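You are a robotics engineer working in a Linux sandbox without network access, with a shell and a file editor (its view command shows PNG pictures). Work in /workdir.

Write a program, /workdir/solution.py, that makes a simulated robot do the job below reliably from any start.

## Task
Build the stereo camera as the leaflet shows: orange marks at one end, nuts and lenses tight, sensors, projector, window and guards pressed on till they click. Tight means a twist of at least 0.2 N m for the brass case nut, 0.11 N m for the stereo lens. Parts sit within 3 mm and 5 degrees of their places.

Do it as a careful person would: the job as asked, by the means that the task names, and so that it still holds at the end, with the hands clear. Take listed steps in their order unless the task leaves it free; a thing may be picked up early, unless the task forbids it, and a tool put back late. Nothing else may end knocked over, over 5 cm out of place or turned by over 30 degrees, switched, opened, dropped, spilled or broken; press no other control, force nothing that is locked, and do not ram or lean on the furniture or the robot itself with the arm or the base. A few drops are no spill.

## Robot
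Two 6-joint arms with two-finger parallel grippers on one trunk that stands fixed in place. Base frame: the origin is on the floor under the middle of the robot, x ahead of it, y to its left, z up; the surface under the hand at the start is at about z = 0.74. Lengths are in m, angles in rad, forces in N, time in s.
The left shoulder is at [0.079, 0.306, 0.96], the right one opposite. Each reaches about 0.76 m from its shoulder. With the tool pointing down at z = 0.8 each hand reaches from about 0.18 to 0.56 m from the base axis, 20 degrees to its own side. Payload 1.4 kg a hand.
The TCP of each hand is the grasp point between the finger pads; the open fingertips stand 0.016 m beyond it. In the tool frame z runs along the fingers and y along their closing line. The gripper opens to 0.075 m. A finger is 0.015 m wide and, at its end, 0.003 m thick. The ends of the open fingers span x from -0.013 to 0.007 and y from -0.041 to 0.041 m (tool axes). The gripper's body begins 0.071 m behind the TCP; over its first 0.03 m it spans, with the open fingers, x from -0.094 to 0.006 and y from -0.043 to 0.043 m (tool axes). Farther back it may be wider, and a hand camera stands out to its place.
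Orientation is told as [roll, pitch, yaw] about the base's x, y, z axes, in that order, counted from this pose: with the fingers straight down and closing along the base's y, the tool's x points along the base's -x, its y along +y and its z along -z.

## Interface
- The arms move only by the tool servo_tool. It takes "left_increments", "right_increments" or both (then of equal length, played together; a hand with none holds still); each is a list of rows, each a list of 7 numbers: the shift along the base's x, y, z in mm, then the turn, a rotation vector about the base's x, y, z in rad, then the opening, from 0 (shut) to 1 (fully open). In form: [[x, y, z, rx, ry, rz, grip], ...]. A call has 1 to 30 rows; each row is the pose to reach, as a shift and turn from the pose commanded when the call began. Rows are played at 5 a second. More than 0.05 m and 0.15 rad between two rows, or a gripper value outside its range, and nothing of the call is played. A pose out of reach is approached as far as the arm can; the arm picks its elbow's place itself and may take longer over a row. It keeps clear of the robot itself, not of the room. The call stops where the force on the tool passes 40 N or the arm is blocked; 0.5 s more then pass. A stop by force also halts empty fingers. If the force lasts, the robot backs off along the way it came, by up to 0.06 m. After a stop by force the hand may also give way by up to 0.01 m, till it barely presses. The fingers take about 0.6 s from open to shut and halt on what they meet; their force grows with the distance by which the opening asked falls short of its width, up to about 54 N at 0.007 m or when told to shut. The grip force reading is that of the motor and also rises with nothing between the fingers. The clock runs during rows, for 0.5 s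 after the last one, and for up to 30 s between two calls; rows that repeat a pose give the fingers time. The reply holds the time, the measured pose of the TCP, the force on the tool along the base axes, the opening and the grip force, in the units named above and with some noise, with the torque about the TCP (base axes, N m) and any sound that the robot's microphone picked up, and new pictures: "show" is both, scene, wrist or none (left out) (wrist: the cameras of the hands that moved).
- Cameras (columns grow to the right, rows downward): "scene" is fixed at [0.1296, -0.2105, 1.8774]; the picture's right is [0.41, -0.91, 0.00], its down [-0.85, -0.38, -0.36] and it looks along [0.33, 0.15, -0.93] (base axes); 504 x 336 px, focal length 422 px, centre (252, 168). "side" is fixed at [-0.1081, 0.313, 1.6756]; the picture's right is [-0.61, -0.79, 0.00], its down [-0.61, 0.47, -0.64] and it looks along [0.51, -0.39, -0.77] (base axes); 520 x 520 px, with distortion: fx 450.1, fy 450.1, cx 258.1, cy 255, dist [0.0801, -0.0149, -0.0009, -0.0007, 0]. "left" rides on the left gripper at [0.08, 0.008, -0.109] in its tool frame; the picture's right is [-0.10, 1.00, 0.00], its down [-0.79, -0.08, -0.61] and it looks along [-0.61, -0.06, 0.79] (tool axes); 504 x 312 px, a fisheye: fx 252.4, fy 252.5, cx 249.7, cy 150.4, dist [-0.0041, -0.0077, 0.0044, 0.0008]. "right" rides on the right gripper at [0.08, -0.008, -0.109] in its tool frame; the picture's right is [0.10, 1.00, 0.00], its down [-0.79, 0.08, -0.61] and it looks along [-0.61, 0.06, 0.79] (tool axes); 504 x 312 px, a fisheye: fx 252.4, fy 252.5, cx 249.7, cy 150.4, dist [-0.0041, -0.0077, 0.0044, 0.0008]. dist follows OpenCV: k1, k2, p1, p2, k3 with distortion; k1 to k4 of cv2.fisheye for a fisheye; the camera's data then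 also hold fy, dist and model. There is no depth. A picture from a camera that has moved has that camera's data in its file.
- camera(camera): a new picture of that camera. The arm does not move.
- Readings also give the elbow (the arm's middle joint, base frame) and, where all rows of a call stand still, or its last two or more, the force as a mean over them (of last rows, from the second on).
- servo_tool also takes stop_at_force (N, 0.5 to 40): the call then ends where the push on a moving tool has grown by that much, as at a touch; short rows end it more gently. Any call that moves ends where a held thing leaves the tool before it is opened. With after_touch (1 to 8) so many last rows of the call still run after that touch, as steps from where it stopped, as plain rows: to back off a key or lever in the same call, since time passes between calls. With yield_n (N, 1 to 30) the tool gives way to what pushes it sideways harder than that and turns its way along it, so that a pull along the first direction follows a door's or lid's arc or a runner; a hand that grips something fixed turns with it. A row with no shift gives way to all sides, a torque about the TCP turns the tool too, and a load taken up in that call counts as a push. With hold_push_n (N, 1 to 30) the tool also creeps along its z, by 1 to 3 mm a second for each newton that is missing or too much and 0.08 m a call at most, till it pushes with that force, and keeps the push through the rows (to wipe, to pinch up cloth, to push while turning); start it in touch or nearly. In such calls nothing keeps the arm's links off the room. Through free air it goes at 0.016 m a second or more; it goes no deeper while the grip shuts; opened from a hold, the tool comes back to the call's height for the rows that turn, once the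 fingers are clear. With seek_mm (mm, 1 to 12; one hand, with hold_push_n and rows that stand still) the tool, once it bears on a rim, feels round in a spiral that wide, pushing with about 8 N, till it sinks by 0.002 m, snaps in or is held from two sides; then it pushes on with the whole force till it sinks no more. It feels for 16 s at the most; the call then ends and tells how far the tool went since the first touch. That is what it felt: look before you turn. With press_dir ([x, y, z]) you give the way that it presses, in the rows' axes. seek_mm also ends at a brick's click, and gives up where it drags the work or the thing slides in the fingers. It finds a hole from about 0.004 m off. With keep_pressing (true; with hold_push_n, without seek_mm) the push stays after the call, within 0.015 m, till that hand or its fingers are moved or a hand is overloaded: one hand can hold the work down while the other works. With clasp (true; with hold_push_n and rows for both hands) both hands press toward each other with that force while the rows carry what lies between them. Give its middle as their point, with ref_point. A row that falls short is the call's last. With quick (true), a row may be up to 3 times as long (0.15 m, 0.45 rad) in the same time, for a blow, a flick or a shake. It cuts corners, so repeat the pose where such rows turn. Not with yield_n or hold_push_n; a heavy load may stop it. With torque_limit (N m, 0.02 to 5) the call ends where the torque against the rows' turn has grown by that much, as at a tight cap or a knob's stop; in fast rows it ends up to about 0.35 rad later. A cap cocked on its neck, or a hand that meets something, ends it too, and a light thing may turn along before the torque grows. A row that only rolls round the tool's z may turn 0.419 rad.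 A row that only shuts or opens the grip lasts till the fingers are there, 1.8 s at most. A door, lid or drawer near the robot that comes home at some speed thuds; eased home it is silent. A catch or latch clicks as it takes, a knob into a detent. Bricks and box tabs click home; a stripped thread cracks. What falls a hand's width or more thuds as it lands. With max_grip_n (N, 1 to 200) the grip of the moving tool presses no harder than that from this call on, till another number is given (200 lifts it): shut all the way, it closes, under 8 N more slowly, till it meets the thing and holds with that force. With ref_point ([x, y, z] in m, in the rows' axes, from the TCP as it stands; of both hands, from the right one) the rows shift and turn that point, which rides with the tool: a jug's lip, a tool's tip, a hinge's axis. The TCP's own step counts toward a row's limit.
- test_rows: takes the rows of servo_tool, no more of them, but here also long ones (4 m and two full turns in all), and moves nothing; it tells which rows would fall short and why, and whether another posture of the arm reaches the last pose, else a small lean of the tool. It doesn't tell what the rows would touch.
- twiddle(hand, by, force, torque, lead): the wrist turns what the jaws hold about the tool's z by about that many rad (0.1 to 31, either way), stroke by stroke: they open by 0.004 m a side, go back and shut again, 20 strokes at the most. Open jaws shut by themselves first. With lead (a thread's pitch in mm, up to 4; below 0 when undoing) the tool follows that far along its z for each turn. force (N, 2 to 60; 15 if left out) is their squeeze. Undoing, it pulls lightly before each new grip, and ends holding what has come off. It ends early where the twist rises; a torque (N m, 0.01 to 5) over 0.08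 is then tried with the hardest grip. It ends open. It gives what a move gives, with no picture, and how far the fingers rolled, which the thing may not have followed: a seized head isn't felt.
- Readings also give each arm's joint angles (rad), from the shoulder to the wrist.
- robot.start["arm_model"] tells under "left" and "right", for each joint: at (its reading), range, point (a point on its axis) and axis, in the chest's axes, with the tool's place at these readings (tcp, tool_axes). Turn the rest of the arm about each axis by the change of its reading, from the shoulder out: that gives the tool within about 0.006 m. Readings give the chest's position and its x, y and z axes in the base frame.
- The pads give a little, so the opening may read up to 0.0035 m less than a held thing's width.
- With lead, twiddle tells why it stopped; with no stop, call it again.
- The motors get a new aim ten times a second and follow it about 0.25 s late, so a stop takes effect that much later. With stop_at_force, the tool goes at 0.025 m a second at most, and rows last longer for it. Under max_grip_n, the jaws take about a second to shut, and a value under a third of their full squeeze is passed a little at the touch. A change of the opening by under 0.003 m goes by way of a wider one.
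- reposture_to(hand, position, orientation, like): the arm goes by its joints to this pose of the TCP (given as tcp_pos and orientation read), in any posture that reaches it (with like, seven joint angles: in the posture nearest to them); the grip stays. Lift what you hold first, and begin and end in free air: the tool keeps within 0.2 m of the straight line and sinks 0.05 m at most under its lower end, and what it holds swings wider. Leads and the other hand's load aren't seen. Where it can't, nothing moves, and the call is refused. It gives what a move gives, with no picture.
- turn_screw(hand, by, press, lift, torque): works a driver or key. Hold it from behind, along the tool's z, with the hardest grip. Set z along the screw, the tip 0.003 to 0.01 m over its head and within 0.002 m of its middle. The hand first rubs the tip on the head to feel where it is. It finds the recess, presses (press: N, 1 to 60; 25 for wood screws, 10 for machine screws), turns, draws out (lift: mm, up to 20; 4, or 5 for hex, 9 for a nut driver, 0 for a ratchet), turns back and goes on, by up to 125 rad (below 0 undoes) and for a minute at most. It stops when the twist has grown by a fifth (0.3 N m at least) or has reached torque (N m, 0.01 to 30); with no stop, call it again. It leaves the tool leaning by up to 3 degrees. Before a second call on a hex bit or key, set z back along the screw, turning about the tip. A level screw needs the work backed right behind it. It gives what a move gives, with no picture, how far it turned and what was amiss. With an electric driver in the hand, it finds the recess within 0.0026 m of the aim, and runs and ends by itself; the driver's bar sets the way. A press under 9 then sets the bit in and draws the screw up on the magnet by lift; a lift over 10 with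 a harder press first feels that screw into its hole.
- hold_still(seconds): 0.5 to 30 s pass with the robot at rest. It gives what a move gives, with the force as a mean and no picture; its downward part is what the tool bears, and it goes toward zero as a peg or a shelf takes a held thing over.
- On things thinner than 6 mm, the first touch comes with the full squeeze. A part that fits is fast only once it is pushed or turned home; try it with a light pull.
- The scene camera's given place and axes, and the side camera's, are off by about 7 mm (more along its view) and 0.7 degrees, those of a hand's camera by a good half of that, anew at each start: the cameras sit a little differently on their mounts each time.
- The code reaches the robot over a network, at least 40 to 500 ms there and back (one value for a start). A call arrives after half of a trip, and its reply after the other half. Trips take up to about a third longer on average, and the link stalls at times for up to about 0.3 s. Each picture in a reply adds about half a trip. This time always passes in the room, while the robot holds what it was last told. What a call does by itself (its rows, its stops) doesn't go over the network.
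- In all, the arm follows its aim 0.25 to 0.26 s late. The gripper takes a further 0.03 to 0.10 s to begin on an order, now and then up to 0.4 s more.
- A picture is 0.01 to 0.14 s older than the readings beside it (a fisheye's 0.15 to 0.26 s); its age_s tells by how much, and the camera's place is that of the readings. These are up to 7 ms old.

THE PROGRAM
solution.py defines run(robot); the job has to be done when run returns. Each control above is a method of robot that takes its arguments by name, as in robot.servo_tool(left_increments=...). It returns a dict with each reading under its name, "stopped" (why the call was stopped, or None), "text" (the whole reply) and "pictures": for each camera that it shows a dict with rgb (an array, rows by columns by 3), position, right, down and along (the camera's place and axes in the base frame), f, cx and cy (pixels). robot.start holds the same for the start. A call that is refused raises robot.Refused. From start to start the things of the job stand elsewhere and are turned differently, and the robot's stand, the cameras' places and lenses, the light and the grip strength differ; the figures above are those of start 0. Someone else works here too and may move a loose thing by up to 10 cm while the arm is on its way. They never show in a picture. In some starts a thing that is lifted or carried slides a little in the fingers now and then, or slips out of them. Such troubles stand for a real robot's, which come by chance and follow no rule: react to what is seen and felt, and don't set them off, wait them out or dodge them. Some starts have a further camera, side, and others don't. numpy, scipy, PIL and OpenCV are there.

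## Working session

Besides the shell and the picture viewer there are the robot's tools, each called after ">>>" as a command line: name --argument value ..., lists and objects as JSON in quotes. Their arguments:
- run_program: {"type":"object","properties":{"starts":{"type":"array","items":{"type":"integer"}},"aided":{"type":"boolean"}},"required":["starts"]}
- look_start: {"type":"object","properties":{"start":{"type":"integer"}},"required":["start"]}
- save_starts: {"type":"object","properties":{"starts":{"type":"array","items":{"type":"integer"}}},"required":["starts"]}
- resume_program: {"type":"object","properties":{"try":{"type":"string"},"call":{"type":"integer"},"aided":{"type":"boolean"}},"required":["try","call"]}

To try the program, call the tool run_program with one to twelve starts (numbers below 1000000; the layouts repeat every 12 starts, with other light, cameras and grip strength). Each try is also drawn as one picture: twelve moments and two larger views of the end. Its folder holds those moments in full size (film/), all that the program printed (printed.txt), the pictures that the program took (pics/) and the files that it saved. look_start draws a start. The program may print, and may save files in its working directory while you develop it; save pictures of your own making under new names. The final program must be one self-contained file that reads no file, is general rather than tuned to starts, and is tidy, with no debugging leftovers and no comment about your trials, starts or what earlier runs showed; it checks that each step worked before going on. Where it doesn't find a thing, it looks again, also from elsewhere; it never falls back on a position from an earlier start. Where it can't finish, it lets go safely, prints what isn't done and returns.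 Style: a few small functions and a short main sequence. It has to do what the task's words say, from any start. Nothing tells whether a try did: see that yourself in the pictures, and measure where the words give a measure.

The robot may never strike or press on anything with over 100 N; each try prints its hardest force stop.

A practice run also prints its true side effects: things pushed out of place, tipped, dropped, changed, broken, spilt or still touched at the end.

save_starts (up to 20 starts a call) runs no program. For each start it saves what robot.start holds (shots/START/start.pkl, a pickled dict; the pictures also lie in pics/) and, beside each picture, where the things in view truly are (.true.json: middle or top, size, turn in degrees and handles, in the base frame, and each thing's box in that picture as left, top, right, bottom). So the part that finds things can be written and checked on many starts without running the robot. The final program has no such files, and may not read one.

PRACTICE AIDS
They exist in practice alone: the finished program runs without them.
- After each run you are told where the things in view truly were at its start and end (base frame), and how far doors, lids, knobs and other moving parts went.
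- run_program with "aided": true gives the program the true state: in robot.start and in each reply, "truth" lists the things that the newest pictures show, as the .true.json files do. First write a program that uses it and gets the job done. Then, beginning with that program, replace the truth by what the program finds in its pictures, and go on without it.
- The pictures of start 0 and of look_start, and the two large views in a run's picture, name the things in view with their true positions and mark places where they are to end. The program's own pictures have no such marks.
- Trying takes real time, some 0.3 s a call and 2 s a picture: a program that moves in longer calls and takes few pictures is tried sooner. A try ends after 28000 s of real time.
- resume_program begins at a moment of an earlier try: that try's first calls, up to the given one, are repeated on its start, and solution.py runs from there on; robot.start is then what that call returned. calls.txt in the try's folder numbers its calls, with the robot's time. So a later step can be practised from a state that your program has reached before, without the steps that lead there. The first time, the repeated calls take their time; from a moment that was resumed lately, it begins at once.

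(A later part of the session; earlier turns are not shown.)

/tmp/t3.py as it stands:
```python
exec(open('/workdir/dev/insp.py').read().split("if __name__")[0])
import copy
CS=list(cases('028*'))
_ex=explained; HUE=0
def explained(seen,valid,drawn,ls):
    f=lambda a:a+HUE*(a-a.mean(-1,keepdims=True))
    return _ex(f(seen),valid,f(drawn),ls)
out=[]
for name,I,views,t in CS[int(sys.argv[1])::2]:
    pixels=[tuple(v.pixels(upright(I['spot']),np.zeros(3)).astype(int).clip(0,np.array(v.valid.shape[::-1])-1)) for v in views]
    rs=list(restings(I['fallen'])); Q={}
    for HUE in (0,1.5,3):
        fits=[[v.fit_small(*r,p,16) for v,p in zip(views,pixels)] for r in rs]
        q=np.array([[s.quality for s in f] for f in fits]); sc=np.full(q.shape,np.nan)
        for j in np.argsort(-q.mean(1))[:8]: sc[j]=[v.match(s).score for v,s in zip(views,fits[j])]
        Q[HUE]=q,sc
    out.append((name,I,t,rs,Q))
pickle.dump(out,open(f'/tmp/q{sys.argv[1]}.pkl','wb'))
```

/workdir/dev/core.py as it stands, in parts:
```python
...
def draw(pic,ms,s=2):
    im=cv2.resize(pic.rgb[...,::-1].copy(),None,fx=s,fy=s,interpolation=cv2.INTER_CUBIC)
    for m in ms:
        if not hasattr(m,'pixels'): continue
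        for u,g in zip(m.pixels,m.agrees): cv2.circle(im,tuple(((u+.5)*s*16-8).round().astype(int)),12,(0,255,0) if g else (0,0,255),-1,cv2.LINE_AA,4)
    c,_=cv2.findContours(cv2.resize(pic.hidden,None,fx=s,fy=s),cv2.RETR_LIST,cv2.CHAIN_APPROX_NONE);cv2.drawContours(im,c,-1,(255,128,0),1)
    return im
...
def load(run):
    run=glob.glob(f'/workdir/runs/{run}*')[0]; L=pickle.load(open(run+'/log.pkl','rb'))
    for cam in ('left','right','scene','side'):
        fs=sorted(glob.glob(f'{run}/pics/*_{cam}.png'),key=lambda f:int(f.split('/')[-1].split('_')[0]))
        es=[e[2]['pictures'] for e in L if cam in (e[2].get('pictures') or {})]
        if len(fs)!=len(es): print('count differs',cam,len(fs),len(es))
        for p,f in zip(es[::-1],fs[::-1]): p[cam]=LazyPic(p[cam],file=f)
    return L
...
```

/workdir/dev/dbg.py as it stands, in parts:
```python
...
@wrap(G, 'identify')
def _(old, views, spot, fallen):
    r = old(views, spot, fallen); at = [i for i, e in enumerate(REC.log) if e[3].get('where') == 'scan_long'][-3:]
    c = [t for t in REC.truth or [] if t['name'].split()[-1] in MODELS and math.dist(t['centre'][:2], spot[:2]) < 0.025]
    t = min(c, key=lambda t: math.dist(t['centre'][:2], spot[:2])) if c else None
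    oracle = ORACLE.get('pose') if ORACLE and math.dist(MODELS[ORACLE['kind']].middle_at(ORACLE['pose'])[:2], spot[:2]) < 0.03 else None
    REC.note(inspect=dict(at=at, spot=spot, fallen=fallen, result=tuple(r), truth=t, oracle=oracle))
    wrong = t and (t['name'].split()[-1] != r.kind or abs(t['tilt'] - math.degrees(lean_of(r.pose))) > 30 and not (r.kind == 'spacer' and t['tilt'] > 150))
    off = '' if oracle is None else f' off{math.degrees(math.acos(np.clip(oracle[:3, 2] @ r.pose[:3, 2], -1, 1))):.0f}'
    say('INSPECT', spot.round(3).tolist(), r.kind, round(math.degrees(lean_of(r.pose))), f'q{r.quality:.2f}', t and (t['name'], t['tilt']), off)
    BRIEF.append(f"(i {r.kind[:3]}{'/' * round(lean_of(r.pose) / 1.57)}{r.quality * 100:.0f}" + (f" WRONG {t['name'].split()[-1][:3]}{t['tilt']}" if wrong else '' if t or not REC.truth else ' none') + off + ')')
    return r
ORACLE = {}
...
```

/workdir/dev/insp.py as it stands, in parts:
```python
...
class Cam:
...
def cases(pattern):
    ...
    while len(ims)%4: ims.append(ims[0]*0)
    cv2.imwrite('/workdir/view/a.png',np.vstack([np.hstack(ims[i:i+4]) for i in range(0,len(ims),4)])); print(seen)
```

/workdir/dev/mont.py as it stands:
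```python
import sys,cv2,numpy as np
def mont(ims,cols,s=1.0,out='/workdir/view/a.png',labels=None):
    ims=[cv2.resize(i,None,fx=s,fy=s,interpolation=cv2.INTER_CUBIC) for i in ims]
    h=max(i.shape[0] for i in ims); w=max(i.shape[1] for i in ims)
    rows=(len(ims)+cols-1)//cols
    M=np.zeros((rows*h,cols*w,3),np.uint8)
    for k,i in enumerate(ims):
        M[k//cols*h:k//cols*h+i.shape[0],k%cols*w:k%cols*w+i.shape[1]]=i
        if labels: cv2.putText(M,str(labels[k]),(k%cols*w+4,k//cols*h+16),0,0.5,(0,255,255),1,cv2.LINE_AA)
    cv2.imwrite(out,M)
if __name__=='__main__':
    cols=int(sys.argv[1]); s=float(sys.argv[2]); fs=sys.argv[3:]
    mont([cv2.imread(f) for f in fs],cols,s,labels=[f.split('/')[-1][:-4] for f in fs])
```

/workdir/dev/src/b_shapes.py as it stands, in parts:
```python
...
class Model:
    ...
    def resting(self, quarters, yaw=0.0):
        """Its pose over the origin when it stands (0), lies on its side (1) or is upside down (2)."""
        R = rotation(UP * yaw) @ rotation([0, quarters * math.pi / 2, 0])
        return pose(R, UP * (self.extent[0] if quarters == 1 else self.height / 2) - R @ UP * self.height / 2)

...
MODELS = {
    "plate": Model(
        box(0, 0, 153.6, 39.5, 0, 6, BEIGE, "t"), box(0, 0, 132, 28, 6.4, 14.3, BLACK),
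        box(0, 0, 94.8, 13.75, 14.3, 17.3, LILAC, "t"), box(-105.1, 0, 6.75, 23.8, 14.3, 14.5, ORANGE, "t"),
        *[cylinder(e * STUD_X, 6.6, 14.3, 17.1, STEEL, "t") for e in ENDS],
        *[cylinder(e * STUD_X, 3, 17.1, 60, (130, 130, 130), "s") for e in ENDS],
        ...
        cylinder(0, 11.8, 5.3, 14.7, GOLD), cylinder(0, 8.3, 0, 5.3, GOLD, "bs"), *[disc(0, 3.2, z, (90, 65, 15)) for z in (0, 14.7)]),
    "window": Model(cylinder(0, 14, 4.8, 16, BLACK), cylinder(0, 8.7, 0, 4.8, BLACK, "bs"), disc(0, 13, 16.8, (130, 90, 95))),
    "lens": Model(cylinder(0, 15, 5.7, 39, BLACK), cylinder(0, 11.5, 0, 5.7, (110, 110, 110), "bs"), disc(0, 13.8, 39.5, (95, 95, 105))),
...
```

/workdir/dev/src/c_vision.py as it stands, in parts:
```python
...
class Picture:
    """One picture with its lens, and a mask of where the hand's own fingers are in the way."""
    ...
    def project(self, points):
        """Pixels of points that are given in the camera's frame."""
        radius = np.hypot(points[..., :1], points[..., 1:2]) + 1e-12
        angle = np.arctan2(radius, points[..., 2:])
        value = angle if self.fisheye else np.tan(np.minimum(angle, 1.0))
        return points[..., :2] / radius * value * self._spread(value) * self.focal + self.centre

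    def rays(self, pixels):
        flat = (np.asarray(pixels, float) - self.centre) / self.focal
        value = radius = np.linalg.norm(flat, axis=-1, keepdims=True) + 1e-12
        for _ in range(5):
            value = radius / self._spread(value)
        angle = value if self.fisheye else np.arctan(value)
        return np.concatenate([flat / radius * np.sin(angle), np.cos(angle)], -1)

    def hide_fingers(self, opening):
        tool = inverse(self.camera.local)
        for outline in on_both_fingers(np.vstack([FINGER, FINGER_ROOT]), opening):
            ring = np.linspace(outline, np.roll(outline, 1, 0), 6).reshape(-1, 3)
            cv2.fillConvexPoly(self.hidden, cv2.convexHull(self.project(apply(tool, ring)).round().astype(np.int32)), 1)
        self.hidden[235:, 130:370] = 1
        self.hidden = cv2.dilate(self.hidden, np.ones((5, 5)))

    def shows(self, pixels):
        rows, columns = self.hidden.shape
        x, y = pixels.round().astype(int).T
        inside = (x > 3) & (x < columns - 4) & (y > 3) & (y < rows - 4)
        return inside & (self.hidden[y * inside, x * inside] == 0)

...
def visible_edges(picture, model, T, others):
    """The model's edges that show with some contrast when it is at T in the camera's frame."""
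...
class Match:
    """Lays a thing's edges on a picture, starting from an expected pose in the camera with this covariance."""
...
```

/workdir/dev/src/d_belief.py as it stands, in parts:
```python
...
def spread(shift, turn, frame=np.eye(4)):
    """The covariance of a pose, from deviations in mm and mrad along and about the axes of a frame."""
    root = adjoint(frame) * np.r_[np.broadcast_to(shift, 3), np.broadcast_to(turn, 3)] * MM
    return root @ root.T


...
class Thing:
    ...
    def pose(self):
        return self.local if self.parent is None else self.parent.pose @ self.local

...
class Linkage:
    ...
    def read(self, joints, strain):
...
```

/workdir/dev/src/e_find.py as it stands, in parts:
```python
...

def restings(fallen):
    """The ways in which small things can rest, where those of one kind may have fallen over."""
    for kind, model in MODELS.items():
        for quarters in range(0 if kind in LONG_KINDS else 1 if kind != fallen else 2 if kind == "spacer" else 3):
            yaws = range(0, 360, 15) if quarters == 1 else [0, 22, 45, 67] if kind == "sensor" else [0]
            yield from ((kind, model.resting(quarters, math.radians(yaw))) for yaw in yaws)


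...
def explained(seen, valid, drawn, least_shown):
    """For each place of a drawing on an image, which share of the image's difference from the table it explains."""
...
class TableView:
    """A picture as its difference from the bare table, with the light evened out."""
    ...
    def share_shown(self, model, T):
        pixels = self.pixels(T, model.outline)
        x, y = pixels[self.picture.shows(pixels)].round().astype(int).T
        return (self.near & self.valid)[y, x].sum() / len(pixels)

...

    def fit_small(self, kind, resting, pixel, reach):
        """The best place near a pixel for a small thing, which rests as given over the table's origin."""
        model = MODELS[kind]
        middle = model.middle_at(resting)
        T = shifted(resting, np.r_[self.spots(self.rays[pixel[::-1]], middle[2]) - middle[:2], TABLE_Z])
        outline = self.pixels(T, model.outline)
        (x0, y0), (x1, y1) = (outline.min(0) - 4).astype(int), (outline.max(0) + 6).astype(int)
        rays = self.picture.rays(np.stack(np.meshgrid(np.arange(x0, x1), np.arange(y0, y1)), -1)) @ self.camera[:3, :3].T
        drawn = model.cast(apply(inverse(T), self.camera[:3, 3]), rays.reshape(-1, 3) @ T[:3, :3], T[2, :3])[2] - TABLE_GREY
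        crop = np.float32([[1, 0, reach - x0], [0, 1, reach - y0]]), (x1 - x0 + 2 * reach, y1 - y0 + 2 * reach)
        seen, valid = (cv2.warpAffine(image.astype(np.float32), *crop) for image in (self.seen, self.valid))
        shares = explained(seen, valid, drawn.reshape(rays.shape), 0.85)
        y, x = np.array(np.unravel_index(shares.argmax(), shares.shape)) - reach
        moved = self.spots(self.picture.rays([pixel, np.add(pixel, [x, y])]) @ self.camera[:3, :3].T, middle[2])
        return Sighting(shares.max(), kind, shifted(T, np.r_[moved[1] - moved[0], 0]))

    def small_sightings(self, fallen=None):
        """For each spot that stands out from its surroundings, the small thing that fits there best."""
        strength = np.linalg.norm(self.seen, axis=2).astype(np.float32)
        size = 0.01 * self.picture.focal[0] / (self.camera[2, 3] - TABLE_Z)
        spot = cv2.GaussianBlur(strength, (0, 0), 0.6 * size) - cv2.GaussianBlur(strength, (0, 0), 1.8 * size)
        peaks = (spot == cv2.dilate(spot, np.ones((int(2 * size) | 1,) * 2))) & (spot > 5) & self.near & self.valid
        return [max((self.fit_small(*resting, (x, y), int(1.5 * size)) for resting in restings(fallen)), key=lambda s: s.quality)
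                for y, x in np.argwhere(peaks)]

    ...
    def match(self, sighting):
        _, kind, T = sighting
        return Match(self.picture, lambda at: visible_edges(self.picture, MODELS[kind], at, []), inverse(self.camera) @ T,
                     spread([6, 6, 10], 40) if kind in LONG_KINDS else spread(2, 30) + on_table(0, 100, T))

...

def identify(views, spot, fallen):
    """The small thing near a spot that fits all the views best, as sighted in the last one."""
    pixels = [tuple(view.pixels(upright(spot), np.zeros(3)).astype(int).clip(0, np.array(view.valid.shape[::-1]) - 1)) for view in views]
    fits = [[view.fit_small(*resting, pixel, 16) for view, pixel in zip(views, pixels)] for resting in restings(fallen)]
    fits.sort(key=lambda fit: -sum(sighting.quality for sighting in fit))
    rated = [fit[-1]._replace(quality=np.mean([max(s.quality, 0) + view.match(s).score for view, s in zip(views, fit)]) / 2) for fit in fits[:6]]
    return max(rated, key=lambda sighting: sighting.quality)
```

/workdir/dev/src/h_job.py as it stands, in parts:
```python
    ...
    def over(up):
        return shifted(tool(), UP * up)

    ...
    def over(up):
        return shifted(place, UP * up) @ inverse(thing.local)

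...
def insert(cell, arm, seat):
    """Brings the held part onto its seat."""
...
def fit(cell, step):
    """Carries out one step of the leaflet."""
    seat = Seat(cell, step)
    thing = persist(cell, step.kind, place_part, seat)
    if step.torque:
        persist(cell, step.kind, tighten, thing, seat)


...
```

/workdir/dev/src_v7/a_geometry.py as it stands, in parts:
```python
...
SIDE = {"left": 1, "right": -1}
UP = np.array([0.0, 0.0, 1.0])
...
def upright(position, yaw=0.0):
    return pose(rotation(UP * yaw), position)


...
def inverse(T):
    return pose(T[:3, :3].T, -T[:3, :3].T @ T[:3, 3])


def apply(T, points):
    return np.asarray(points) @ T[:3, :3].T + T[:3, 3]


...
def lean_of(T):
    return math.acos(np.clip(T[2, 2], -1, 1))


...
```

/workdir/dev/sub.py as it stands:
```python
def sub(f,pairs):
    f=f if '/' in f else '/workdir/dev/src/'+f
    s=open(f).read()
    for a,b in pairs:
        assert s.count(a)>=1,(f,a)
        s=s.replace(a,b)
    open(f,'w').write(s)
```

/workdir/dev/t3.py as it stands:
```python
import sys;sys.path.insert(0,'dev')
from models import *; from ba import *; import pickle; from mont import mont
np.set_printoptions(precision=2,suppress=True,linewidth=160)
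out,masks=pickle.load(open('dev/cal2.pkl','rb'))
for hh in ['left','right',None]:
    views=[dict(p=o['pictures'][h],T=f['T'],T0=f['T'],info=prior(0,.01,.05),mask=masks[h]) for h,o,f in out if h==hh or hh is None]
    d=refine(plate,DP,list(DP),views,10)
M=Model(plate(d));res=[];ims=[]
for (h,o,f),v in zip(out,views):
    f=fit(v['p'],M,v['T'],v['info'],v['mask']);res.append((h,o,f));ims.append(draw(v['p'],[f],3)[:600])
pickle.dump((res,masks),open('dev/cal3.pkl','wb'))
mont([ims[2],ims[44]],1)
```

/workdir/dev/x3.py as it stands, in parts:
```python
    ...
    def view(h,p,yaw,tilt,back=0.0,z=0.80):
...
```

```bash
cd /workdir; sed -i 's/^CS=list(cases(.028\*.))/CS=cases(sys.argv[2])/; s/in CS\[int(sys.argv\[1\])::2\]:/in CS:/' /tmp/t3.py; cat /tmp/t3.py | head -12
cat > /tmp/t4.py <<'EOF'
import sys; sys.path.insert(0,'/workdir/dev')
from core import *
out=sum((pickle.load(open(f'/tmp/q{k}.pkl','rb')) for k in (0,1)),[])
rows=[]
for name,I,t,rs,Q in out:
    kind=t['name'].split()[-1] if t else None; qt=round(t['tilt']/90) if t else 0
    if kind=='spacer' and qt==2: qt=0
    def good(r):
        if r[0]!=kind or round(lean_of(r[1])/1.57)!=qt: return False
        if qt==1 and I['oracle'] is not None:
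            d=I['oracle'][:3,2]@r[1][:3,2]; return (abs(d) if kind=='spacer' else d)>0.8
        return True
    g=np.array([good(r) for r in rs]); line=f'{kind}{qt} {name} f={I["fallen"][:3]}'.ljust(26)
    for hue,(q,sc) in Q.items():
        qm=q.clip(0).mean(1); tot=np.nan_to_num((qm+sc.mean(1))/2)
        b=np.argmax(tot*~g); a=np.argmax(tot*g+qm*g*1e-3)
        line+=(f' | {qm[a]*100:3.0f}+{np.nan_to_num(sc[a].mean())*100:3.0f}' if g.any() else ' |        ')+f' vs {rs[b][0][:3]}{round(lean_of(rs[b][1])/1.57)} {qm[b]*100:3.0f}+{sc[b].mean()*100:3.0f}'+(' X' if g.any() and tot[b]>tot[a] else '  ')
    rows.append(line)
print('\n'.join(sorted(rows)))
EOF
(OMP_NUM_THREADS=1 timeout 500 python /tmp/t3.py 0 '028_start12[01]' &  OMP_NUM_THREADS=1 timeout 500 python /tmp/t3.py 1 '028_start12[24]'; wait); python /tmp/t4.py
```

```text
exec(open('/workdir/dev/insp.py').read().split("if __name__")[0])
import copy
CS=cases(sys.argv[2])
_ex=explained; HUE=0
def explained(seen,valid,drawn,ls):
    f=lambda a:a+HUE*(a-a.mean(-1,keepdims=True))
    return _ex(f(seen),valid,f(drawn),ls)
out=[]
for name,I,views,t in CS:
    pixels=[tuple(v.pixels(upright(I['spot']),np.zeros(3)).astype(int).clip(0,np.array(v.valid.shape[::-1])-1)) for v in views]
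    rs=list(restings(I['fallen'])); Q={}
    for HUE in (0,1.5,3):
None0 120#92 f=spa         |         vs spa1  18+ 14   |         vs spa1  18+ 14   |         vs spa1  18+ 14  
None0 122#161 f=spa        |         vs spa1   7+ 21   |         vs spa1   7+ 21   |         vs spa1   7+ 21  
None0 122#167 f=spa        |         vs spa1  14+ 18   |         vs spa1  14+ 18   |         vs spa1  14+ 18  
None0 122#173 f=spa        |         vs spa1   0+ 32   |         vs spa1   0+ 32   |         vs spa1   0+ 32  
None0 122#177 f=spa        |         vs spa0  12+ 30   |         vs spa0  12+ 30   |         vs spa0  12+ 30  
None0 122#182 f=spa        |         vs spa1  12+ 38   |         vs spa1  12+ 38   |         vs spa1  12+ 38  
None0 122#188 f=spa        |         vs spa1   0+ 43   |         vs spa1   0+ 43   |         vs spa1   0+ 43  
None0 122#84 f=win         |         vs spa0   0+ 15   |         vs spa0   0+ 15   |         vs spa0   0+ 15  
None0 122#96 f=win         |         vs win1  22+ 14   |         vs win1  22+ 14   |         vs win1  22+ 14  
guard0 120#276 f=gua       |  79+ 79 vs win0  55+ 37   |  79+ 79 vs win0  55+ 37   |  79+ 79 vs win0  55+ 37  
guard0 121#103 f=spa       |   0+  0 vs spa1   0+ 38 X |   0+  0 vs spa1   0+ 38 X |   0+  0 vs spa1   0+ 38 X
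guard0 121#50 f=gua        |  74+ 83 vs gua2  44+ 48   |  74+ 83 vs gua2  44+ 48   |  74+ 83 vs gua2  44+ 48  
guard0 122#266 f=gua       |  75+ 83 vs gua2  42+ 48   |  75+ 83 vs gua2  42+ 48   |  75+ 83 vs gua2  42+ 48  
guard0 124#155 f=gua       |  67+ 88 vs gua2  44+ 59   |  67+ 88 vs gua2  44+ 59   |  67+ 88 vs gua2  44+ 59  
guard0 124#198 f=gua       |  49+ 70 vs win0  37+ 34   |  49+ 70 vs win0  37+ 34   |  49+ 70 vs win0  37+ 34  
guard1 120#295 f=gua       |  61+ 78 vs gua1  37+ 51   |  61+ 78 vs gua1  37+ 51   |  61+ 78 vs gua1  37+ 51  
guard1 121#127 f=spa       |         vs spa1   0+ 46   |         vs spa1   0+ 46   |         vs spa1   0+ 46  
guard1 121#70 f=gua        |  49+ 79 vs win0  40+ 37   |  49+ 79 vs win0  40+ 37   |  49+ 79 vs win0  40+ 37  
guard1 122#287 f=gua       |  44+ 77 vs gua1  28+ 60   |  44+ 77 vs gua1  28+ 60   |  44+ 77 vs gua1  28+ 60  
guard1 124#175 f=gua       |  47+ 86 vs win0  45+ 32   |  47+ 86 vs win0  45+ 32   |  47+ 86 vs win0  45+ 32  
guard1 124#224 f=gua       |  45+ 87 vs win0  33+ 31   |  45+ 87 vs win0  33+ 31   |  45+ 87 vs win0  33+ 31  
guard2 124#204 f=gua       |  67+ 78 vs gua0  20+ 54   |  67+ 78 vs gua0  20+ 54   |  67+ 78 vs gua0  20+ 54  
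lens0 120#36 f=len         |  90+ 89 vs len2  89+ 71   |  90+ 89 vs len2  89+ 71   |  90+ 89 vs len2  89+ 71  
lens0 121#131 f=spa        |  85+ 89 vs win0  71+ 45   |  85+ 89 vs win0  71+ 45   |  85+ 89 vs win0  71+ 45  
lens0 121#148 f=len        |  89+ 86 vs len2  89+ 75   |  89+ 86 vs len2  89+ 75   |  89+ 86 vs len2  89+ 75  
lens0 122#206 f=len        |  90+ 90 vs len2  90+ 73   |  90+ 90 vs len2  90+ 73   |  90+ 90 vs len2  90+ 73  
lens0 122#248 f=len        |  90+ 93 vs len2  89+ 73   |  90+ 93 vs len2  89+ 73   |  90+ 93 vs len2  89+ 73  
lens0 124#23 f=len         |  81+ 91 vs len2  82+ 74   |  81+ 91 vs len2  82+ 74   |  81+ 91 vs len2  82+ 74  
lens1 120#55 f=len         |  87+ 90 vs len1  86+ 74   |  87+ 90 vs len1  86+ 74   |  87+ 90 vs len1  86+ 74  
lens1 121#168 f=len        |  87+ 82 vs len1  86+ 69   |  87+ 82 vs len1  86+ 69   |  87+ 82 vs len1  86+ 69  
lens1 122#229 f=len        |  85+ 74 vs len1  83+ 69   |  85+ 74 vs len1  83+ 69   |  85+ 74 vs len1  83+ 69  
nut0 120#162 f=nut         |  62+ 84 vs nut1  58+ 53   |  62+ 84 vs nut1  58+ 53   |  62+ 84 vs nut1  58+ 53  
nut0 121#25 f=nut          |  74+ 98 vs nut2  67+ 65   |  74+ 98 vs nut2  67+ 65   |  74+ 98 vs nut2  67+ 65  
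nut0 124#59 f=nut          |  54+ 76 vs nut1  54+ 51   |  54+ 76 vs nut1  54+ 51   |  54+ 76 vs nut1  54+ 51  
nut1 120#182 f=nut         |  77+ 95 vs nut1  70+ 60   |  77+ 95 vs nut1  70+ 60   |  77+ 95 vs nut1  70+ 60  
nut1 121#119 f=spa         |         vs nut0  58+ 53   |         vs nut0  58+ 53   |         vs nut0  58+ 53  
nut1 121#45 f=nut          |  69+ 93 vs nut1  65+ 62   |  69+ 93 vs nut1  65+ 62   |  69+ 93 vs nut1  65+ 62  
nut1 124#77 f=nut          |  69+ 93 vs nut1  64+ 53   |  69+ 93 vs nut1  64+ 53   |  69+ 93 vs nut1  64+ 53  
projector0 120#300 f=pro   |  90+ 99 vs pro2  88+ 99   |  90+ 99 vs pro2  88+ 99   |  90+ 99 vs pro2  88+ 99  
projector0 121#173 f=pro   |  90+100 vs pro2  88+ 99   |  90+100 vs pro2  88+ 99   |  90+100 vs pro2  88+ 99  
projector0 122#333 f=pro   |  84+ 96 vs pro2  82+ 99 X |  84+ 96 vs pro2  82+ 99 X |  84+ 96 vs pro2  82+ 99 X
projector0 122#91 f=win    |  83+ 94 vs win0  71+ 70   |  83+ 94 vs win0  71+ 70   |  83+ 94 vs win0  71+ 70  
projector0 124#37 f=pro    |  89+ 98 vs pro2  87+ 99   |  89+ 98 vs pro2  87+ 99   |  89+ 98 vs pro2  87+ 99  
projector1 120#319 f=pro   |  87+ 93 vs pro1  85+ 83   |  87+ 93 vs pro1  85+ 83   |  87+ 93 vs pro1  85+ 83  
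projector1 121#194 f=pro   |  84+ 90 vs pro1  84+ 84   |  84+ 90 vs pro1  84+ 84   |  84+ 90 vs pro1  84+ 84  
projector1 122#352 f=pro   |  87+ 94 vs pro1  85+ 81   |  87+ 94 vs pro1  85+ 81   |  87+ 94 vs pro1  85+ 81  
projector1 124#55 f=pro    |  84+ 94 vs pro1  83+ 93   |  84+ 94 vs pro1  83+ 93   |  84+ 94 vs pro1  83+ 93  
projector2 120#346 f=pro   |  88+100 vs pro0  87+ 84   |  88+100 vs pro0  87+ 84   |  88+100 vs pro0  87+ 84  
projector2 122#371 f=pro   |  87+100 vs pro0  86+ 82   |  87+100 vs pro0  86+ 82   |  87+100 vs pro0  86+ 82  
sensor0 120#186 f=sen      |  82+ 99 vs sen2  77+ 84   |  82+ 99 vs sen2  77+ 84   |  82+ 99 vs sen2  77+ 84  
sensor0 120#226 f=sen      |  88+ 98 vs sen2  79+ 97   |  88+ 98 vs sen2  79+ 97   |  88+ 98 vs sen2  79+ 97  
sensor0 120#272 f=sen      |  85+100 vs sen2  77+ 97   |  85+100 vs sen2  77+ 97   |  85+100 vs sen2  77+ 97  
sensor0 121#227 f=sen      |  84+100 vs sen2  78+100   |  84+100 vs sen2  78+100   |  84+100 vs sen2  78+100  
sensor0 121#265 f=sen      |  84+100 vs sen2  75+100   |  84+100 vs sen2  75+100   |  84+100 vs sen2  75+100  
sensor0 122#311 f=sen      |  84+100 vs sen2  76+100   |  84+100 vs sen2  76+100   |  84+100 vs sen2  76+100  
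sensor0 124#81 f=sen       |  82+ 98 vs sen2  71+ 98   |  82+ 98 vs sen2  71+ 98   |  82+ 98 vs sen2  71+ 98  
sensor1 120#207 f=sen      |  92+ 99 vs sen1  83+ 85   |  92+ 99 vs sen1  83+ 85   |  92+ 99 vs sen1  83+ 85  
sensor1 120#252 f=sen      |  90+ 99 vs sen1  85+ 88   |  90+ 99 vs sen1  85+ 88   |  90+ 99 vs sen1  85+ 88  
sensor1 121#246 f=sen      |  92+ 96 vs sen1  87+ 87   |  92+ 96 vs sen1  87+ 87   |  92+ 96 vs sen1  87+ 87  
sensor1 122#329 f=sen      |  91+ 98 vs sen1  91+ 93   |  91+ 98 vs sen1  91+ 93   |  91+ 98 vs sen1  91+ 93  
sensor1 124#100 f=sen      |  92+ 95 vs sen1  89+ 86   |  92+ 95 vs sen1  89+ 86   |  92+ 95 vs sen1  89+ 86  
sensor2 120#231 f=sen      |  92+100 vs sen1  83+ 64   |  92+100 vs sen1  83+ 64   |  92+100 vs sen1  83+ 64  
spacer0 120#157 f=spa      |  61+ 86 vs spa1  14+ 39   |  61+ 86 vs spa1  14+ 39   |  61+ 86 vs spa1  14+ 39  
spacer0 120#60 f=spa       |  60+ 90 vs spa1  14+ 34   |  60+ 90 vs spa1  14+ 34   |  60+ 90 vs spa1  14+ 34  
spacer0 120#80 f=spa       |  58+ 92 vs spa1  12+ 47   |  58+ 92 vs spa1  12+ 47   |  58+ 92 vs spa1  12+ 47  
spacer0 120#87 f=spa       |  62+ 89 vs spa1  16+ 45   |  62+ 89 vs spa1  16+ 45   |  62+ 89 vs spa1  16+ 45  
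spacer0 121#114 f=spa      |  55+ 90 vs spa1  13+ 47   |  55+ 90 vs spa1  13+ 47   |  55+ 90 vs spa1  13+ 47  
spacer0 121#75 f=spa       |  60+ 99 vs spa1  18+ 46   |  60+ 99 vs spa1  18+ 46   |  60+ 99 vs spa1  18+ 46  
spacer0 121#97 f=spa       |  65+ 91 vs spa1  14+ 39   |  65+ 91 vs spa1  14+ 39   |  65+ 91 vs spa1  14+ 39  
spacer0 122#110 f=spa      |  60+ 94 vs spa1  20+ 39   |  60+ 94 vs spa1  20+ 39   |  60+ 94 vs spa1  20+ 39  
spacer0 122#131 f=spa      |  62+ 91 vs spa1  17+ 43   |  62+ 91 vs spa1  17+ 43   |  62+ 91 vs spa1  17+ 43  
spacer0 122#138 f=spa      |  63+ 83 vs spa1  14+ 48   |  63+ 83 vs spa1  14+ 48   |  63+ 83 vs spa1  14+ 48  
spacer0 124#104 f=spa      |  58+ 86 vs spa1  23+ 37   |  58+ 86 vs spa1  23+ 37   |  58+ 86 vs spa1  23+ 37  
spacer0 124#123 f=spa      |  62+ 90 vs spa1  16+ 43   |  62+ 90 vs spa1  16+ 43   |  62+ 90 vs spa1  16+ 43  
spacer0 124#128 f=spa      |  62+ 97 vs spa1  20+ 39   |  62+ 97 vs spa1  20+ 39   |  62+ 97 vs spa1  20+ 39  
spacer0 124#150 f=spa      |  55+ 84 vs spa1  18+ 42   |  55+ 84 vs spa1  18+ 42   |  55+ 84 vs spa1  18+ 42  
spacer1 120#116 f=spa      |  33+ 75 vs sen0   0+nan   |  33+ 75 vs sen0   0+nan   |  33+ 75 vs sen0   0+nan  
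spacer1 120#134 f=spa      |  35+ 68 vs sen0   0+nan   |  35+ 68 vs sen0   0+nan   |  35+ 68 vs sen0   0+nan  
spacer1 120#98 f=spa       |  52+ 74 vs sen0   0+nan   |  52+ 74 vs sen0   0+nan   |  52+ 74 vs sen0   0+nan  
spacer1 121#110 f=spa      |  29+ 61 vs spa0  24+ 50   |  29+ 61 vs spa0  24+ 50   |  29+ 61 vs spa0  24+ 50  
spacer1 122#152 f=spa      |  23+ 50 vs spa1  18+ 26   |  23+ 50 vs spa1  18+ 26   |  23+ 50 vs spa1  18+ 26  
spacer1 124#132 f=spa      |  28+ 75 vs spa0  22+ 50   |  28+ 75 vs spa0  22+ 50   |  28+ 75 vs spa0  22+ 50  
window0 120#30 f=win       |  87+ 84 vs win2  82+ 95 X |  87+ 84 vs win2  82+ 95 X |  87+ 84 vs win2  82+ 95 X
window0 121#199 f=win      |  85+ 84 vs win2  83+ 99 X |  85+ 84 vs win2  83+ 99 X |  85+ 84 vs win2  83+ 99 X
window0 122#39 f=win       |  86+ 88 vs win2  80+100 X |  86+ 88 vs win2  80+100 X |  86+ 88 vs win2  80+100 X
window0 124#238 f=win      |  86+ 91 vs win2  84+ 98 X |  86+ 91 vs win2  84+ 98 X |  86+ 91 vs win2  84+ 98 X
window0 124#323 f=win      |  87+ 92 vs win2  84+ 99 X |  87+ 92 vs win2  84+ 99 X |  87+ 92 vs win2  84+ 99 X
window0 124#366 f=win      |  87+ 95 vs win2  84+100 X |  87+ 95 vs win2  84+100 X |  87+ 95 vs win2  84+100 X
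window1 121#222 f=win      |  88+ 88 vs win1  87+ 78   |  88+ 88 vs win1  87+ 78   |  88+ 88 vs win1  87+ 78  
window1 121#271 f=sen      |         vs sen2  80+ 52   |         vs sen2  80+ 52   |         vs sen2  80+ 52  
window1 122#58 f=win       |  91+ 88 vs win1  88+ 77   |  91+ 88 vs win1  88+ 77   |  91+ 88 vs win1  88+ 77  
window1 124#259 f=win      |  89+ 91 vs win1  84+ 71   |  89+ 91 vs win1  84+ 71   |  89+ 91 vs win1  84+ 71  
window1 124#303 f=win      |  92+ 86 vs win1  88+ 86   |  92+ 86 vs win1  88+ 86   |  92+ 86 vs win1  88+ 86  
window1 124#346 f=win      |  89+ 85 vs win1  91+ 89 X |  89+ 85 vs win1  91+ 89 X |  89+ 85 vs win1  91+ 89 X
window2 124#282 f=win      |  91+100 vs win1  86+ 58   |  91+100 vs win1  86+ 58   |  91+100 vs win1  86+ 58  
```

```bash
cd /workdir; cat > /tmp/t3.py <<'EOF'
exec(open('/workdir/dev/insp.py').read().split("if __name__")[0])
import core
_ex=explained; H=[0]
def ex(seen,valid,drawn,ls):
    f=lambda a:a+H[0]*(a-a.mean(-1,keepdims=True))
    return _ex(f(seen),valid,f(drawn),ls)
core.explained=ex
out=[]
ALL=[r for k in MODELS for r in restings(k) if r[0]==k]
for name,I,views,t in cases(sys.argv[2]):
    if t and t['tilt']%180==0 and 'spacer' in t['name'] and len(out)%3: continue
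    pixels=[tuple(v.pixels(upright(I['spot']),np.zeros(3)).astype(int).clip(0,np.array(v.valid.shape[::-1])-1)) for v in views]
    rs=ALL; Q={}
    for H[0] in (0,1.5):
        fits=[[v.fit_small(*r,p,16) for v,p in zip(views,pixels)] for r in rs]
        q=np.array([[s.quality for s in f] for f in fits]); sc=np.full(q.shape,np.nan); n=sc.copy()
        for j in np.argsort(-q.mean(1))[:24]:
            ms=[v.match(s) for v,s in zip(views,fits[j])]; sc[j]=[m.score for m in ms]; n[j]=[m.count for m in ms]
        Q[H[0]]=q,sc,n
    out.append((name,I,t,rs,Q))
    pickle.dump(out,open(f'/tmp/q{sys.argv[1]}.pkl','wb'))
EOF
(OMP_NUM_THREADS=1 timeout 540 python /tmp/t3.py 0 '028_start12[01]' &  OMP_NUM_THREADS=1 timeout 540 python /tmp/t3.py 1 '028_start12[24]'; wait); ls -la /tmp/q?.pkl
```

```text
-rw-r--r-- 1 agent agent 1173195 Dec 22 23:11 /tmp/q0.pkl
-rw-r--r-- 1 agent agent 1227181 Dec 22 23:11 /tmp/q1.pkl
```

```bash
cd /workdir; cat > /tmp/t4.py <<'EOF'
import sys; sys.path.insert(0,'/workdir/dev')
from core import *
out=sum((pickle.load(open(f'/tmp/q{k}.pkl','rb')) for k in (0,1)),[])
print(len(out))
def evaluate(f,show=False):
    M=collections.defaultdict(list)
    for name,I,t,rs,Q in out:
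        kind=t['name'].split()[-1] if t else None; qt=round(t['tilt']/90) if t else 0
        if kind=='spacer' and qt==2: qt=0
        if name in('121#103','121#127'): continue
        def dot(r):
            if I['oracle'] is None or kind!=I['fallen']: return 1
            d=I['oracle'][:3,2]@r[1][:3,2]; return abs(d) if kind=='spacer' else d
        same=np.array([r[0]==kind and round(lean_of(r[1])/1.57)==qt for r in rs])
        g=same&np.array([qt!=1 or dot(r)>0.8 for r in rs])
        tot=np.nan_to_num(f(Q),nan=-1)
        if not g.any(): M['none'].append(tot.max()); continue
        b=np.argmax(np.where(g,-9,tot)); a=np.argmax(np.where(g,tot,-9))
        M[f'{kind}{qt}'].append((tot[a]-tot[b],tot[a],f'{rs[b][0][:3]}{round(lean_of(rs[b][1])/1.57)}'))
    print(' '.join(f'{k[:3]}{k[-1]}:{min(v)[0]*100:.0f}{min(v)[2] if min(v)[0]<.025 else ""}' for k,v in sorted(M.items()) if k!='none'),'| least true',round(min(x[1] for k,v in M.items() if k!='none' for x in v),2),'none',round(max(M['none']),2))
for hue in (0,1.5):
  for ws,p in ((0,0),(0.25,0),(.5,0),(.25,.3),(.5,.15),(.5,.3),(.35,.5)):
    def f(Q):
        q,s,n=Q[hue]; n=n.sum(1); return (1-ws)*q.clip(0).mean(1)+ws*s.mean(1)*(n/np.nanmax(n))**p
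    print(hue,ws,p,end=' '); evaluate(f)
EOF
python /tmp/t4.py
```

```text
84
0 0 0 gua0:3 gua1:1win1 gua2:46 len0:-1len2 len1:1len1 nut0:-1nut1 nut1:3 pro0:1pro2 pro1:1pro1 pro2:1pro0 sen0:6 sen1:-0sen1 sen2:9 spa0:36 spa1:3 win0:2win2 win1:-2win1 win2:4 | least true 0.23 none 0.24
0 0.25 0 gua0:11 gua1:11 gua2:41 len0:3 len1:3 nut0:6 nut1:10 pro0:-0pro2 pro1:1pro1 pro2:5 sen0:5 sen1:1sen1 sen2:16 spa0:39 spa1:6 win0:-2win2 win1:-2win1 win2:8 | least true 0.3 none 0.25
0 0.5 0 gua0:17 gua1:17 gua2:35 len0:5 len1:4 nut0:11 nut1:16 pro0:-2pro2 pro1:1pro1 pro2:8 sen0:3 sen1:2sen1 sen2:23 spa0:39 spa1:7 win0:-6win2 win1:-3win1 win2:9 | least true 0.36 none 0.28
0 0.25 0.3 gua0:14 gua1:16 gua2:42 len0:3 len1:3 nut0:7 nut1:12 pro0:1pro2 pro1:2pro1 pro2:4 sen0:8 sen1:2sen1 sen2:18 spa0:41 spa1:5 win0:-3win2 win1:-3win1 win2:9 | least true 0.3 none 0.25
0 0.5 0.15 gua0:22 gua1:18 gua2:37 len0:5 len1:4 nut0:12 nut1:18 pro0:-0pro2 pro1:2pro1 pro2:8 sen0:6 sen1:3 sen2:24 spa0:42 spa1:7 win0:-8win2 win1:-4win1 win2:11 | least true 0.36 none 0.28
0 0.5 0.3 gua0:24 gua1:19 gua2:39 len0:5 len1:4 nut0:13 nut1:19 pro0:1pro2 pro1:3 pro2:7 sen0:9 sen1:5 sen2:26 spa0:44 spa1:6 win0:-9win2 win1:-5win1 win2:12 | least true 0.36 none 0.28
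0 0.35 0.5 gua0:20 gua1:20 gua2:42 len0:4 len1:4 nut0:11 nut1:17 pro0:3 pro1:4 pro2:4 sen0:11 sen1:4 sen2:22 spa0:45 spa1:5 win0:-7win2 win1:-5win1 win2:12 | least true 0.32 none 0.26
1.5 0 0 gua0:3 gua1:3 gua2:46 len0:-1len2 len1:1len1 nut0:2nut1 nut1:6 pro0:4 pro1:1pro1 pro2:2pro0 sen0:5 sen1:-2sen1 sen2:9 spa0:36 spa1:3 win0:6 win1:-3win1 win2:5 | least true 0.23 none 0.24
1.5 0.25 0 gua0:11 gua1:12 gua2:41 len0:3 len1:3 nut0:10 nut1:11 pro0:2pro2 pro1:1pro1 pro2:6 sen0:6 sen1:-1sen1 sen2:17 spa0:39 spa1:6 win0:2win2 win1:-3win1 win2:14 | least true 0.3 none 0.23
1.5 0.5 0 gua0:16 gua1:17 gua2:35 len0:5 len1:4 nut0:17 nut1:16 pro0:-1pro2 pro1:2pro1 pro2:9 sen0:4 sen1:1sen1 sen2:23 spa0:39 spa1:8 win0:-4win2 win1:-3win1 win2:22 | least true 0.37 none 0.27
1.5 0.25 0.3 gua0:14 gua1:17 gua2:42 len0:3 len1:3 nut0:12 nut1:13 pro0:3 pro1:2pro1 pro2:5 sen0:9 sen1:1sen1 sen2:19 spa0:42 spa1:6 win0:0win2 win1:-4win1 win2:16 | least true 0.3 none 0.23
1.5 0.5 0.15 gua0:21 gua1:18 gua2:37 len0:5 len1:4 nut0:19 nut1:18 pro0:1pro2 pro1:3 pro2:8 sen0:7 sen1:2sen1 sen2:25 spa0:42 spa1:7 win0:-6win2 win1:-4win1 win2:24 | least true 0.37 none 0.27
1.5 0.5 0.3 gua0:24 gua1:19 gua2:39 len0:5 len1:4 nut0:20 nut1:20 pro0:3 pro1:4 pro2:8 sen0:10 sen1:4 sen2:27 spa0:45 spa1:7 win0:-7win2 win1:-5win1 win2:26 | least true 0.37 none 0.27
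1.5 0.35 0.5 gua0:20 gua1:20 gua2:42 len0:4 len1:4 nut0:16 nut1:17 pro0:4 pro1:4 pro2:5 sen0:12 sen1:3 sen2:22 spa0:45 spa1:6 win0:-4win2 win1:-6win1 win2:22 | least true 0.33 none 0.25
```

```bash
cd /workdir; cat > /tmp/t5.py <<'EOF'
exec(open('/workdir/dev/insp.py').read().split("if __name__")[0])
import core
cols=[(130,90,95),(122,76,78),(115,68,70)]
res=[]; seen=[]
for run in sorted(glob.glob('/workdir/runs/025*'))[int(sys.argv[1])::2]:
    with contextlib.redirect_stdout(io.StringIO()): L=load(run.split('/')[-1])
    k=0
    for j,(n,_,o,nj) in enumerate(L):
        if 'camera' not in nj or nj['hand'] not in (o.get('pictures') or {}): continue
        w=[(T,p) for kind,T,p in nj['things'] if kind=='window']
        if not w: continue
        T,parent=w[0]; h=nj['hand']
        if np.linalg.norm(T[:3,3]-nj['camera'][:3,3])>(0.45 if nj['where']=='scan_long' else 0.25): continue
        k+=1
        if parent is None and k%3: continue
        pic=Picture(o['pictures'][h],Cam(nj['camera'],inverse(nj['pose'])@nj['camera'])); pic.hide_fingers(o[h+'_gripper_width'])
        u=pic.project(apply(inverse(nj['camera']),T[:3,3]+UP*.008))
        if not pic.shows(u[None])[0]: continue
        row=[]
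        v=TableView(pic) if parent is None and nj['where']=='scan_long' else None
        for c in cols:
            MODELS['window'].colour[2]=c
            q=v.fit_small('window',np.eye(4),tuple(u.astype(int)),8).quality if v and v.share_shown(MODELS['window'],T)==1 else np.nan
            others=[(MODELS[kk],inverse(TT)@T) for kk,TT,_ in nj['things'] if kk!='window' and np.linalg.norm(TT[:3,3]-T[:3,3])<.08]
            m=Match(pic,lambda at:visible_edges(pic,MODELS['window'],at,others),inverse(nj['camera'])@T,spread(1,10))
            row+=[q,m.score if m.in_view>=20 else np.nan,m.count]
        res.append((0 if parent is None else 1 if parent in SIDE else 2,*row))
res=np.array(res)
for k in range(3):
    r=res[res[:,0]==k,1:]; print(k,len(r),'mean',np.nanmean(r,0),'p10',np.nanpercentile(r,10,axis=0))
EOF
(OMP_NUM_THREADS=1 timeout 400 python /tmp/t5.py 0 2>/dev/null &  OMP_NUM_THREADS=1 timeout 400 python /tmp/t5.py 1 2>/dev/null; wait)
```

```text
0 61 mean [-6.11  0.6  49.9  -6.22  0.62 64.33 -6.27  0.61 63.59] p10 [-26.65   0.     0.   -27.12   0.     0.   -27.36   0.     0.  ]
1 49 mean [  nan  0.82 42.63   nan  0.82 42.69   nan  0.82 42.63] p10 [  nan  0.69 33.4    nan  0.69 34.     nan  0.69 32.6 ]
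2 80 mean [  nan  0.86 64.3    nan  0.88 66.53   nan  0.89 66.97] p10 [  nan  0.57 35.     nan  0.62 37.7    nan  0.64 37.9 ]
0 103 mean [ 0.89  0.86 74.78  0.91  0.87 91.03  0.92  0.87 90.96] p10 [ 0.87  0.73 43.    0.89  0.77 70.4   0.9   0.75 70.4 ]
1 38 mean [  nan  0.87 52.05   nan  0.87 53.18   nan  0.87 53.21] p10 [  nan  0.7  43.4    nan  0.7  44.     nan  0.72 43.1 ]
2 109 mean [  nan  0.86 66.74   nan  0.87 68.45   nan  0.88 69.11] p10 [  nan  0.67 43.     nan  0.67 43.8    nan  0.7  43.8 ]
```

```bash
cd /workdir; sed -i 's/disc(0, 13, 16.8, (130, 90, 95))/disc(0, 13, 16.8, (118, 72, 74))/' dev/src/b_shapes.py
sed -i "s/for H\[0\] in (0,1.5):/for H[0] in (0,1.5,3):/; s/    rs=ALL; Q={}/    if not t or t['name'].split()[-1] in ('spacer','guard'): continue\n    rs=list(restings(t['name'].split()[-1])); Q={}/; s/\[:24\]/[:12]/" /tmp/t3.py
(OMP_NUM_THREADS=1 timeout 540 python /tmp/t3.py 0 '028_start12[01]' &  OMP_NUM_THREADS=1 timeout 540 python /tmp/t3.py 1 '028_start12[24]'; wait); sed -i "s/for hue in (0,1.5):/for hue in (0,1.5,3):/; s/,'none',round(max(M\['none'\]),2))/)/; s/((0,0),(0.25,0),(.5,0),(.25,.3),(.5,.15),(.5,.3),(.35,.5))/((0,0),(0.25,0),(.25,.3),(.5,.3),(.35,.5))/" /tmp/t4.py; python /tmp/t4.py
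```

```text
53
0 0 0 len0:-1len2 len1:1len1 nut0:-1nut1 nut1:4 pro0:1pro2 pro1:1pro1 pro2:1pro0 sen0:6 sen1:-0sen1 sen2:9 win0:4 win1:-2win1 win2:3 | least true 0.54
0 0.25 0 len0:3 len1:3 nut0:6 nut1:10 pro0:-0pro2 pro1:1pro1 pro2:5 sen0:5 sen1:1sen1 sen2:16 win0:-0win2 win1:-2win1 win2:5 | least true 0.59
0 0.25 0.3 len0:3 len1:3 nut0:7 nut1:12 pro0:1pro2 pro1:2pro1 pro2:4 sen0:8 sen1:2sen1 sen2:18 win0:1win2 win1:-4win1 win2:3 | least true 0.59
0 0.5 0.3 len0:5 len1:4 nut0:14 nut1:19 pro0:1pro2 pro1:3 pro2:7 sen0:9 sen1:5 sen2:27 win0:-3win2 win1:-5win1 win2:3 | least true 0.65
0 0.35 0.5 len0:4 len1:4 nut0:11 nut1:17 pro0:3 pro1:4 pro2:4 sen0:11 sen1:4 sen2:23 win0:0win2 win1:-5win1 win2:2win0 | least true 0.61
1.5 0 0 len0:-1len2 len1:1len1 nut0:-151nut1 nut1:6 pro0:4 pro1:1pro1 pro2:2pro0 sen0:5 sen1:-2sen1 sen2:11 win0:7 win1:-3win1 win2:5 | least true -1.0
1.5 0.25 0 len0:3 len1:3 nut0:-152nut1 nut1:11 pro0:2pro2 pro1:1pro1 pro2:6 sen0:6 sen1:-1sen1 sen2:17 win0:3 win1:-3win1 win2:14 | least true -1.0
1.5 0.25 0.3 len0:3 len1:3 nut0:-152nut1 nut1:13 pro0:3 pro1:2pro1 pro2:5 sen0:9 sen1:1sen1 sen2:19 win0:4 win1:-5win1 win2:16 | least true -1.0
1.5 0.5 0.3 len0:5 len1:4 nut0:-153nut1 nut1:20 pro0:3 pro1:4 pro2:8 sen0:10 sen1:4 sen2:28 win0:-1win2 win1:-6win1 win2:27 | least true -1.0
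1.5 0.35 0.5 len0:4 len1:4 nut0:-152nut1 nut1:17 pro0:4 pro1:4 pro2:5 sen0:12 sen1:3 sen2:25 win0:3 win1:-6win1 win2:22 | least true -1.0
3 0 0 len0:-1len2 len1:1len1 nut0:-155nut1 nut1:6 pro0:5 pro1:2pro1 pro2:2pro0 sen0:4 sen1:-5sen1 sen2:14 win0:13 win1:-5win1 win2:6 | least true -1.0
3 0.25 0 len0:3 len1:3 nut0:-156nut1 nut1:12 pro0:3 pro1:1pro1 pro2:6 sen0:4 sen1:-3sen1 sen2:19 win0:8 win1:-5win1 win2:15 | least true -1.0
3 0.25 0.3 len0:3 len1:3 nut0:-155nut1 nut1:14 pro0:4 pro1:3 pro2:5 sen0:7 sen1:-1sen1 sen2:21 win0:9 win1:-6win1 win2:17 | least true -1.0
3 0.5 0.3 len0:5 len1:4 nut0:-157nut1 nut1:21 pro0:3 pro1:4 pro2:8 sen0:8 sen1:3 sen2:29 win0:3 win1:-7win1 win2:27 | least true -1.0
3 0.35 0.5 len0:4 len1:4 nut0:-156nut1 nut1:18 pro0:5 pro1:4 pro2:6 sen0:10 sen1:2sen1 sen2:26 win0:7 win1:-8win1 win2:23 | least true -1.0
```

```bash
cd /workdir; cat > /tmp/ed5.py <<'EOF'
import sys; sys.path.insert(0,'/workdir/dev')
from sub import sub
sub('e_find.py',[
('''def restings(fallen):
    """The ways in which small things can rest, where those of one kind may have fallen over."""
    for kind, model in MODELS.items():
        for quarters in range(0 if kind in LONG_KINDS else 1 if kind != fallen else 2 if kind == "spacer" else 3):
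''','''def restings(fallen):
    """The ways in which small things can rest; only those of the given kinds may have fallen over."""
    for kind, model in MODELS.items():
        for quarters in range(0 if kind in LONG_KINDS else 1 if kind not in fallen else 2 if kind == "spacer" else 3):
'''),
('def small_sightings(self, fallen=None):','def small_sightings(self, fallen=()):'),
('''    def fit_small(self, kind, resting, pixel, reach):
        """The best place near a pixel for a small thing, which rests as given over the table's origin."""
''','''    def fit_small(self, kind, resting, pixel, reach, vivid=0):
        """The best place near a pixel for a small thing, which rests as given over the table's origin. Vivid stresses hues."""
'''),
('''        shares = explained(seen, valid, drawn.reshape(rays.shape), 0.85)
''','''        seen, drawn = (image + vivid * (image - image.mean(-1, keepdims=True)) for image in (seen, drawn.reshape(rays.shape)))
        shares = explained(seen, valid, drawn, 0.85)
'''),
])
s=open('/workdir/dev/src/e_find.py').read()
s=s[:s.index('def identify(')]+'''def identify(views, spot):
    """The small thing near a spot that fits all the views best, however it rests, as sighted in the last view."""
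    pixels = [tuple(view.pixels(upright(spot), np.zeros(3)).astype(int).clip(0, np.array(view.valid.shape[::-1]) - 1)) for view in views]
    fits = [[view.fit_small(*resting, pixel, 16, 2) for view, pixel in zip(views, pixels)] for resting in restings(MODELS)]
    shares = np.array([[max(sighting.quality, 0) for sighting in fit] for fit in fits]).mean(1)
    standing = np.array([lean_of(fit[0].pose) < 0.1 for fit in fits])
    tried = [*np.argsort(-shares)[:8], np.argmax(shares * standing)]
    scores, counts = np.array([[(m.score, m.count) for m in map(TableView.match, views, fits[i])] for i in tried]).mean(1).T
    qualities = (2 * shares[tried] + scores * (counts / max(*counts, 1)) ** 0.3) / 3 + 0.015 * standing[tried]
    return fits[tried[qualities.argmax()]][-1]._replace(quality=qualities.max())
'''
open('/workdir/dev/src/e_find.py','w').write(s)
sub('/workdir/dev/dbg.py',[('def _(old, views, spot, fallen):\n    r = old(views, spot, fallen);','def _(old, views, spot):\n    r = old(views, spot);'),("fallen=fallen,","fallen=ORACLE.get('kind', '---'),")])
EOF
python /tmp/ed5.py; cat > /tmp/t6.py <<'EOF'
exec(open('/workdir/dev/insp.py').read().split("if __name__")[0])
ims=[]
for name,I,views,t in cases('028*'):
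    if not(t and 'spacer' in t['name'] and t['tilt']==90): continue
    r=identify(views,I['spot']); row=[]
    for v in views:
        px=tuple(v.pixels(upright(I['spot']),np.zeros(3)).astype(int)); s=v.fit_small('spacer',pose(r.pose[:3,:3],MODELS['spacer'].resting(1,math.atan2(r.pose[1,2],r.pose[0,2]))[:3,3]),px,16,2); m=v.match(s)
        im=draw(v.picture,[m],6); u=(v.pixels(s.pose,UP*.01)*6).astype(int); a=cv2.getRectSubPix(im,(240,240),tuple(map(float,u)))
        b=cv2.getRectSubPix(cv2.resize((v.seen*2+128).clip(0,255).astype(np.uint8)[...,::-1].copy(),None,fx=6,fy=6),(240,240),tuple(map(float,u)))
        cv2.putText(a,f'{name} q{s.quality:.2f} s{m.score:.2f}',(2,12),0,.5,(255,0,255),1); row+=[a,b]
    ims.append(np.hstack(row)); print(name,r.kind,round(r.quality,2))
cv2.imwrite('/workdir/view/a.png',np.vstack(ims))
EOF
OMP_NUM_THREADS=1 timeout 300 python /tmp/t6.py
```

```text
120#98 spacer 0.59
120#116 spacer 0.48
120#134 spacer 0.47
121#110 spacer 0.39
122#152 spacer 0.32
124#132 spacer 0.44
```

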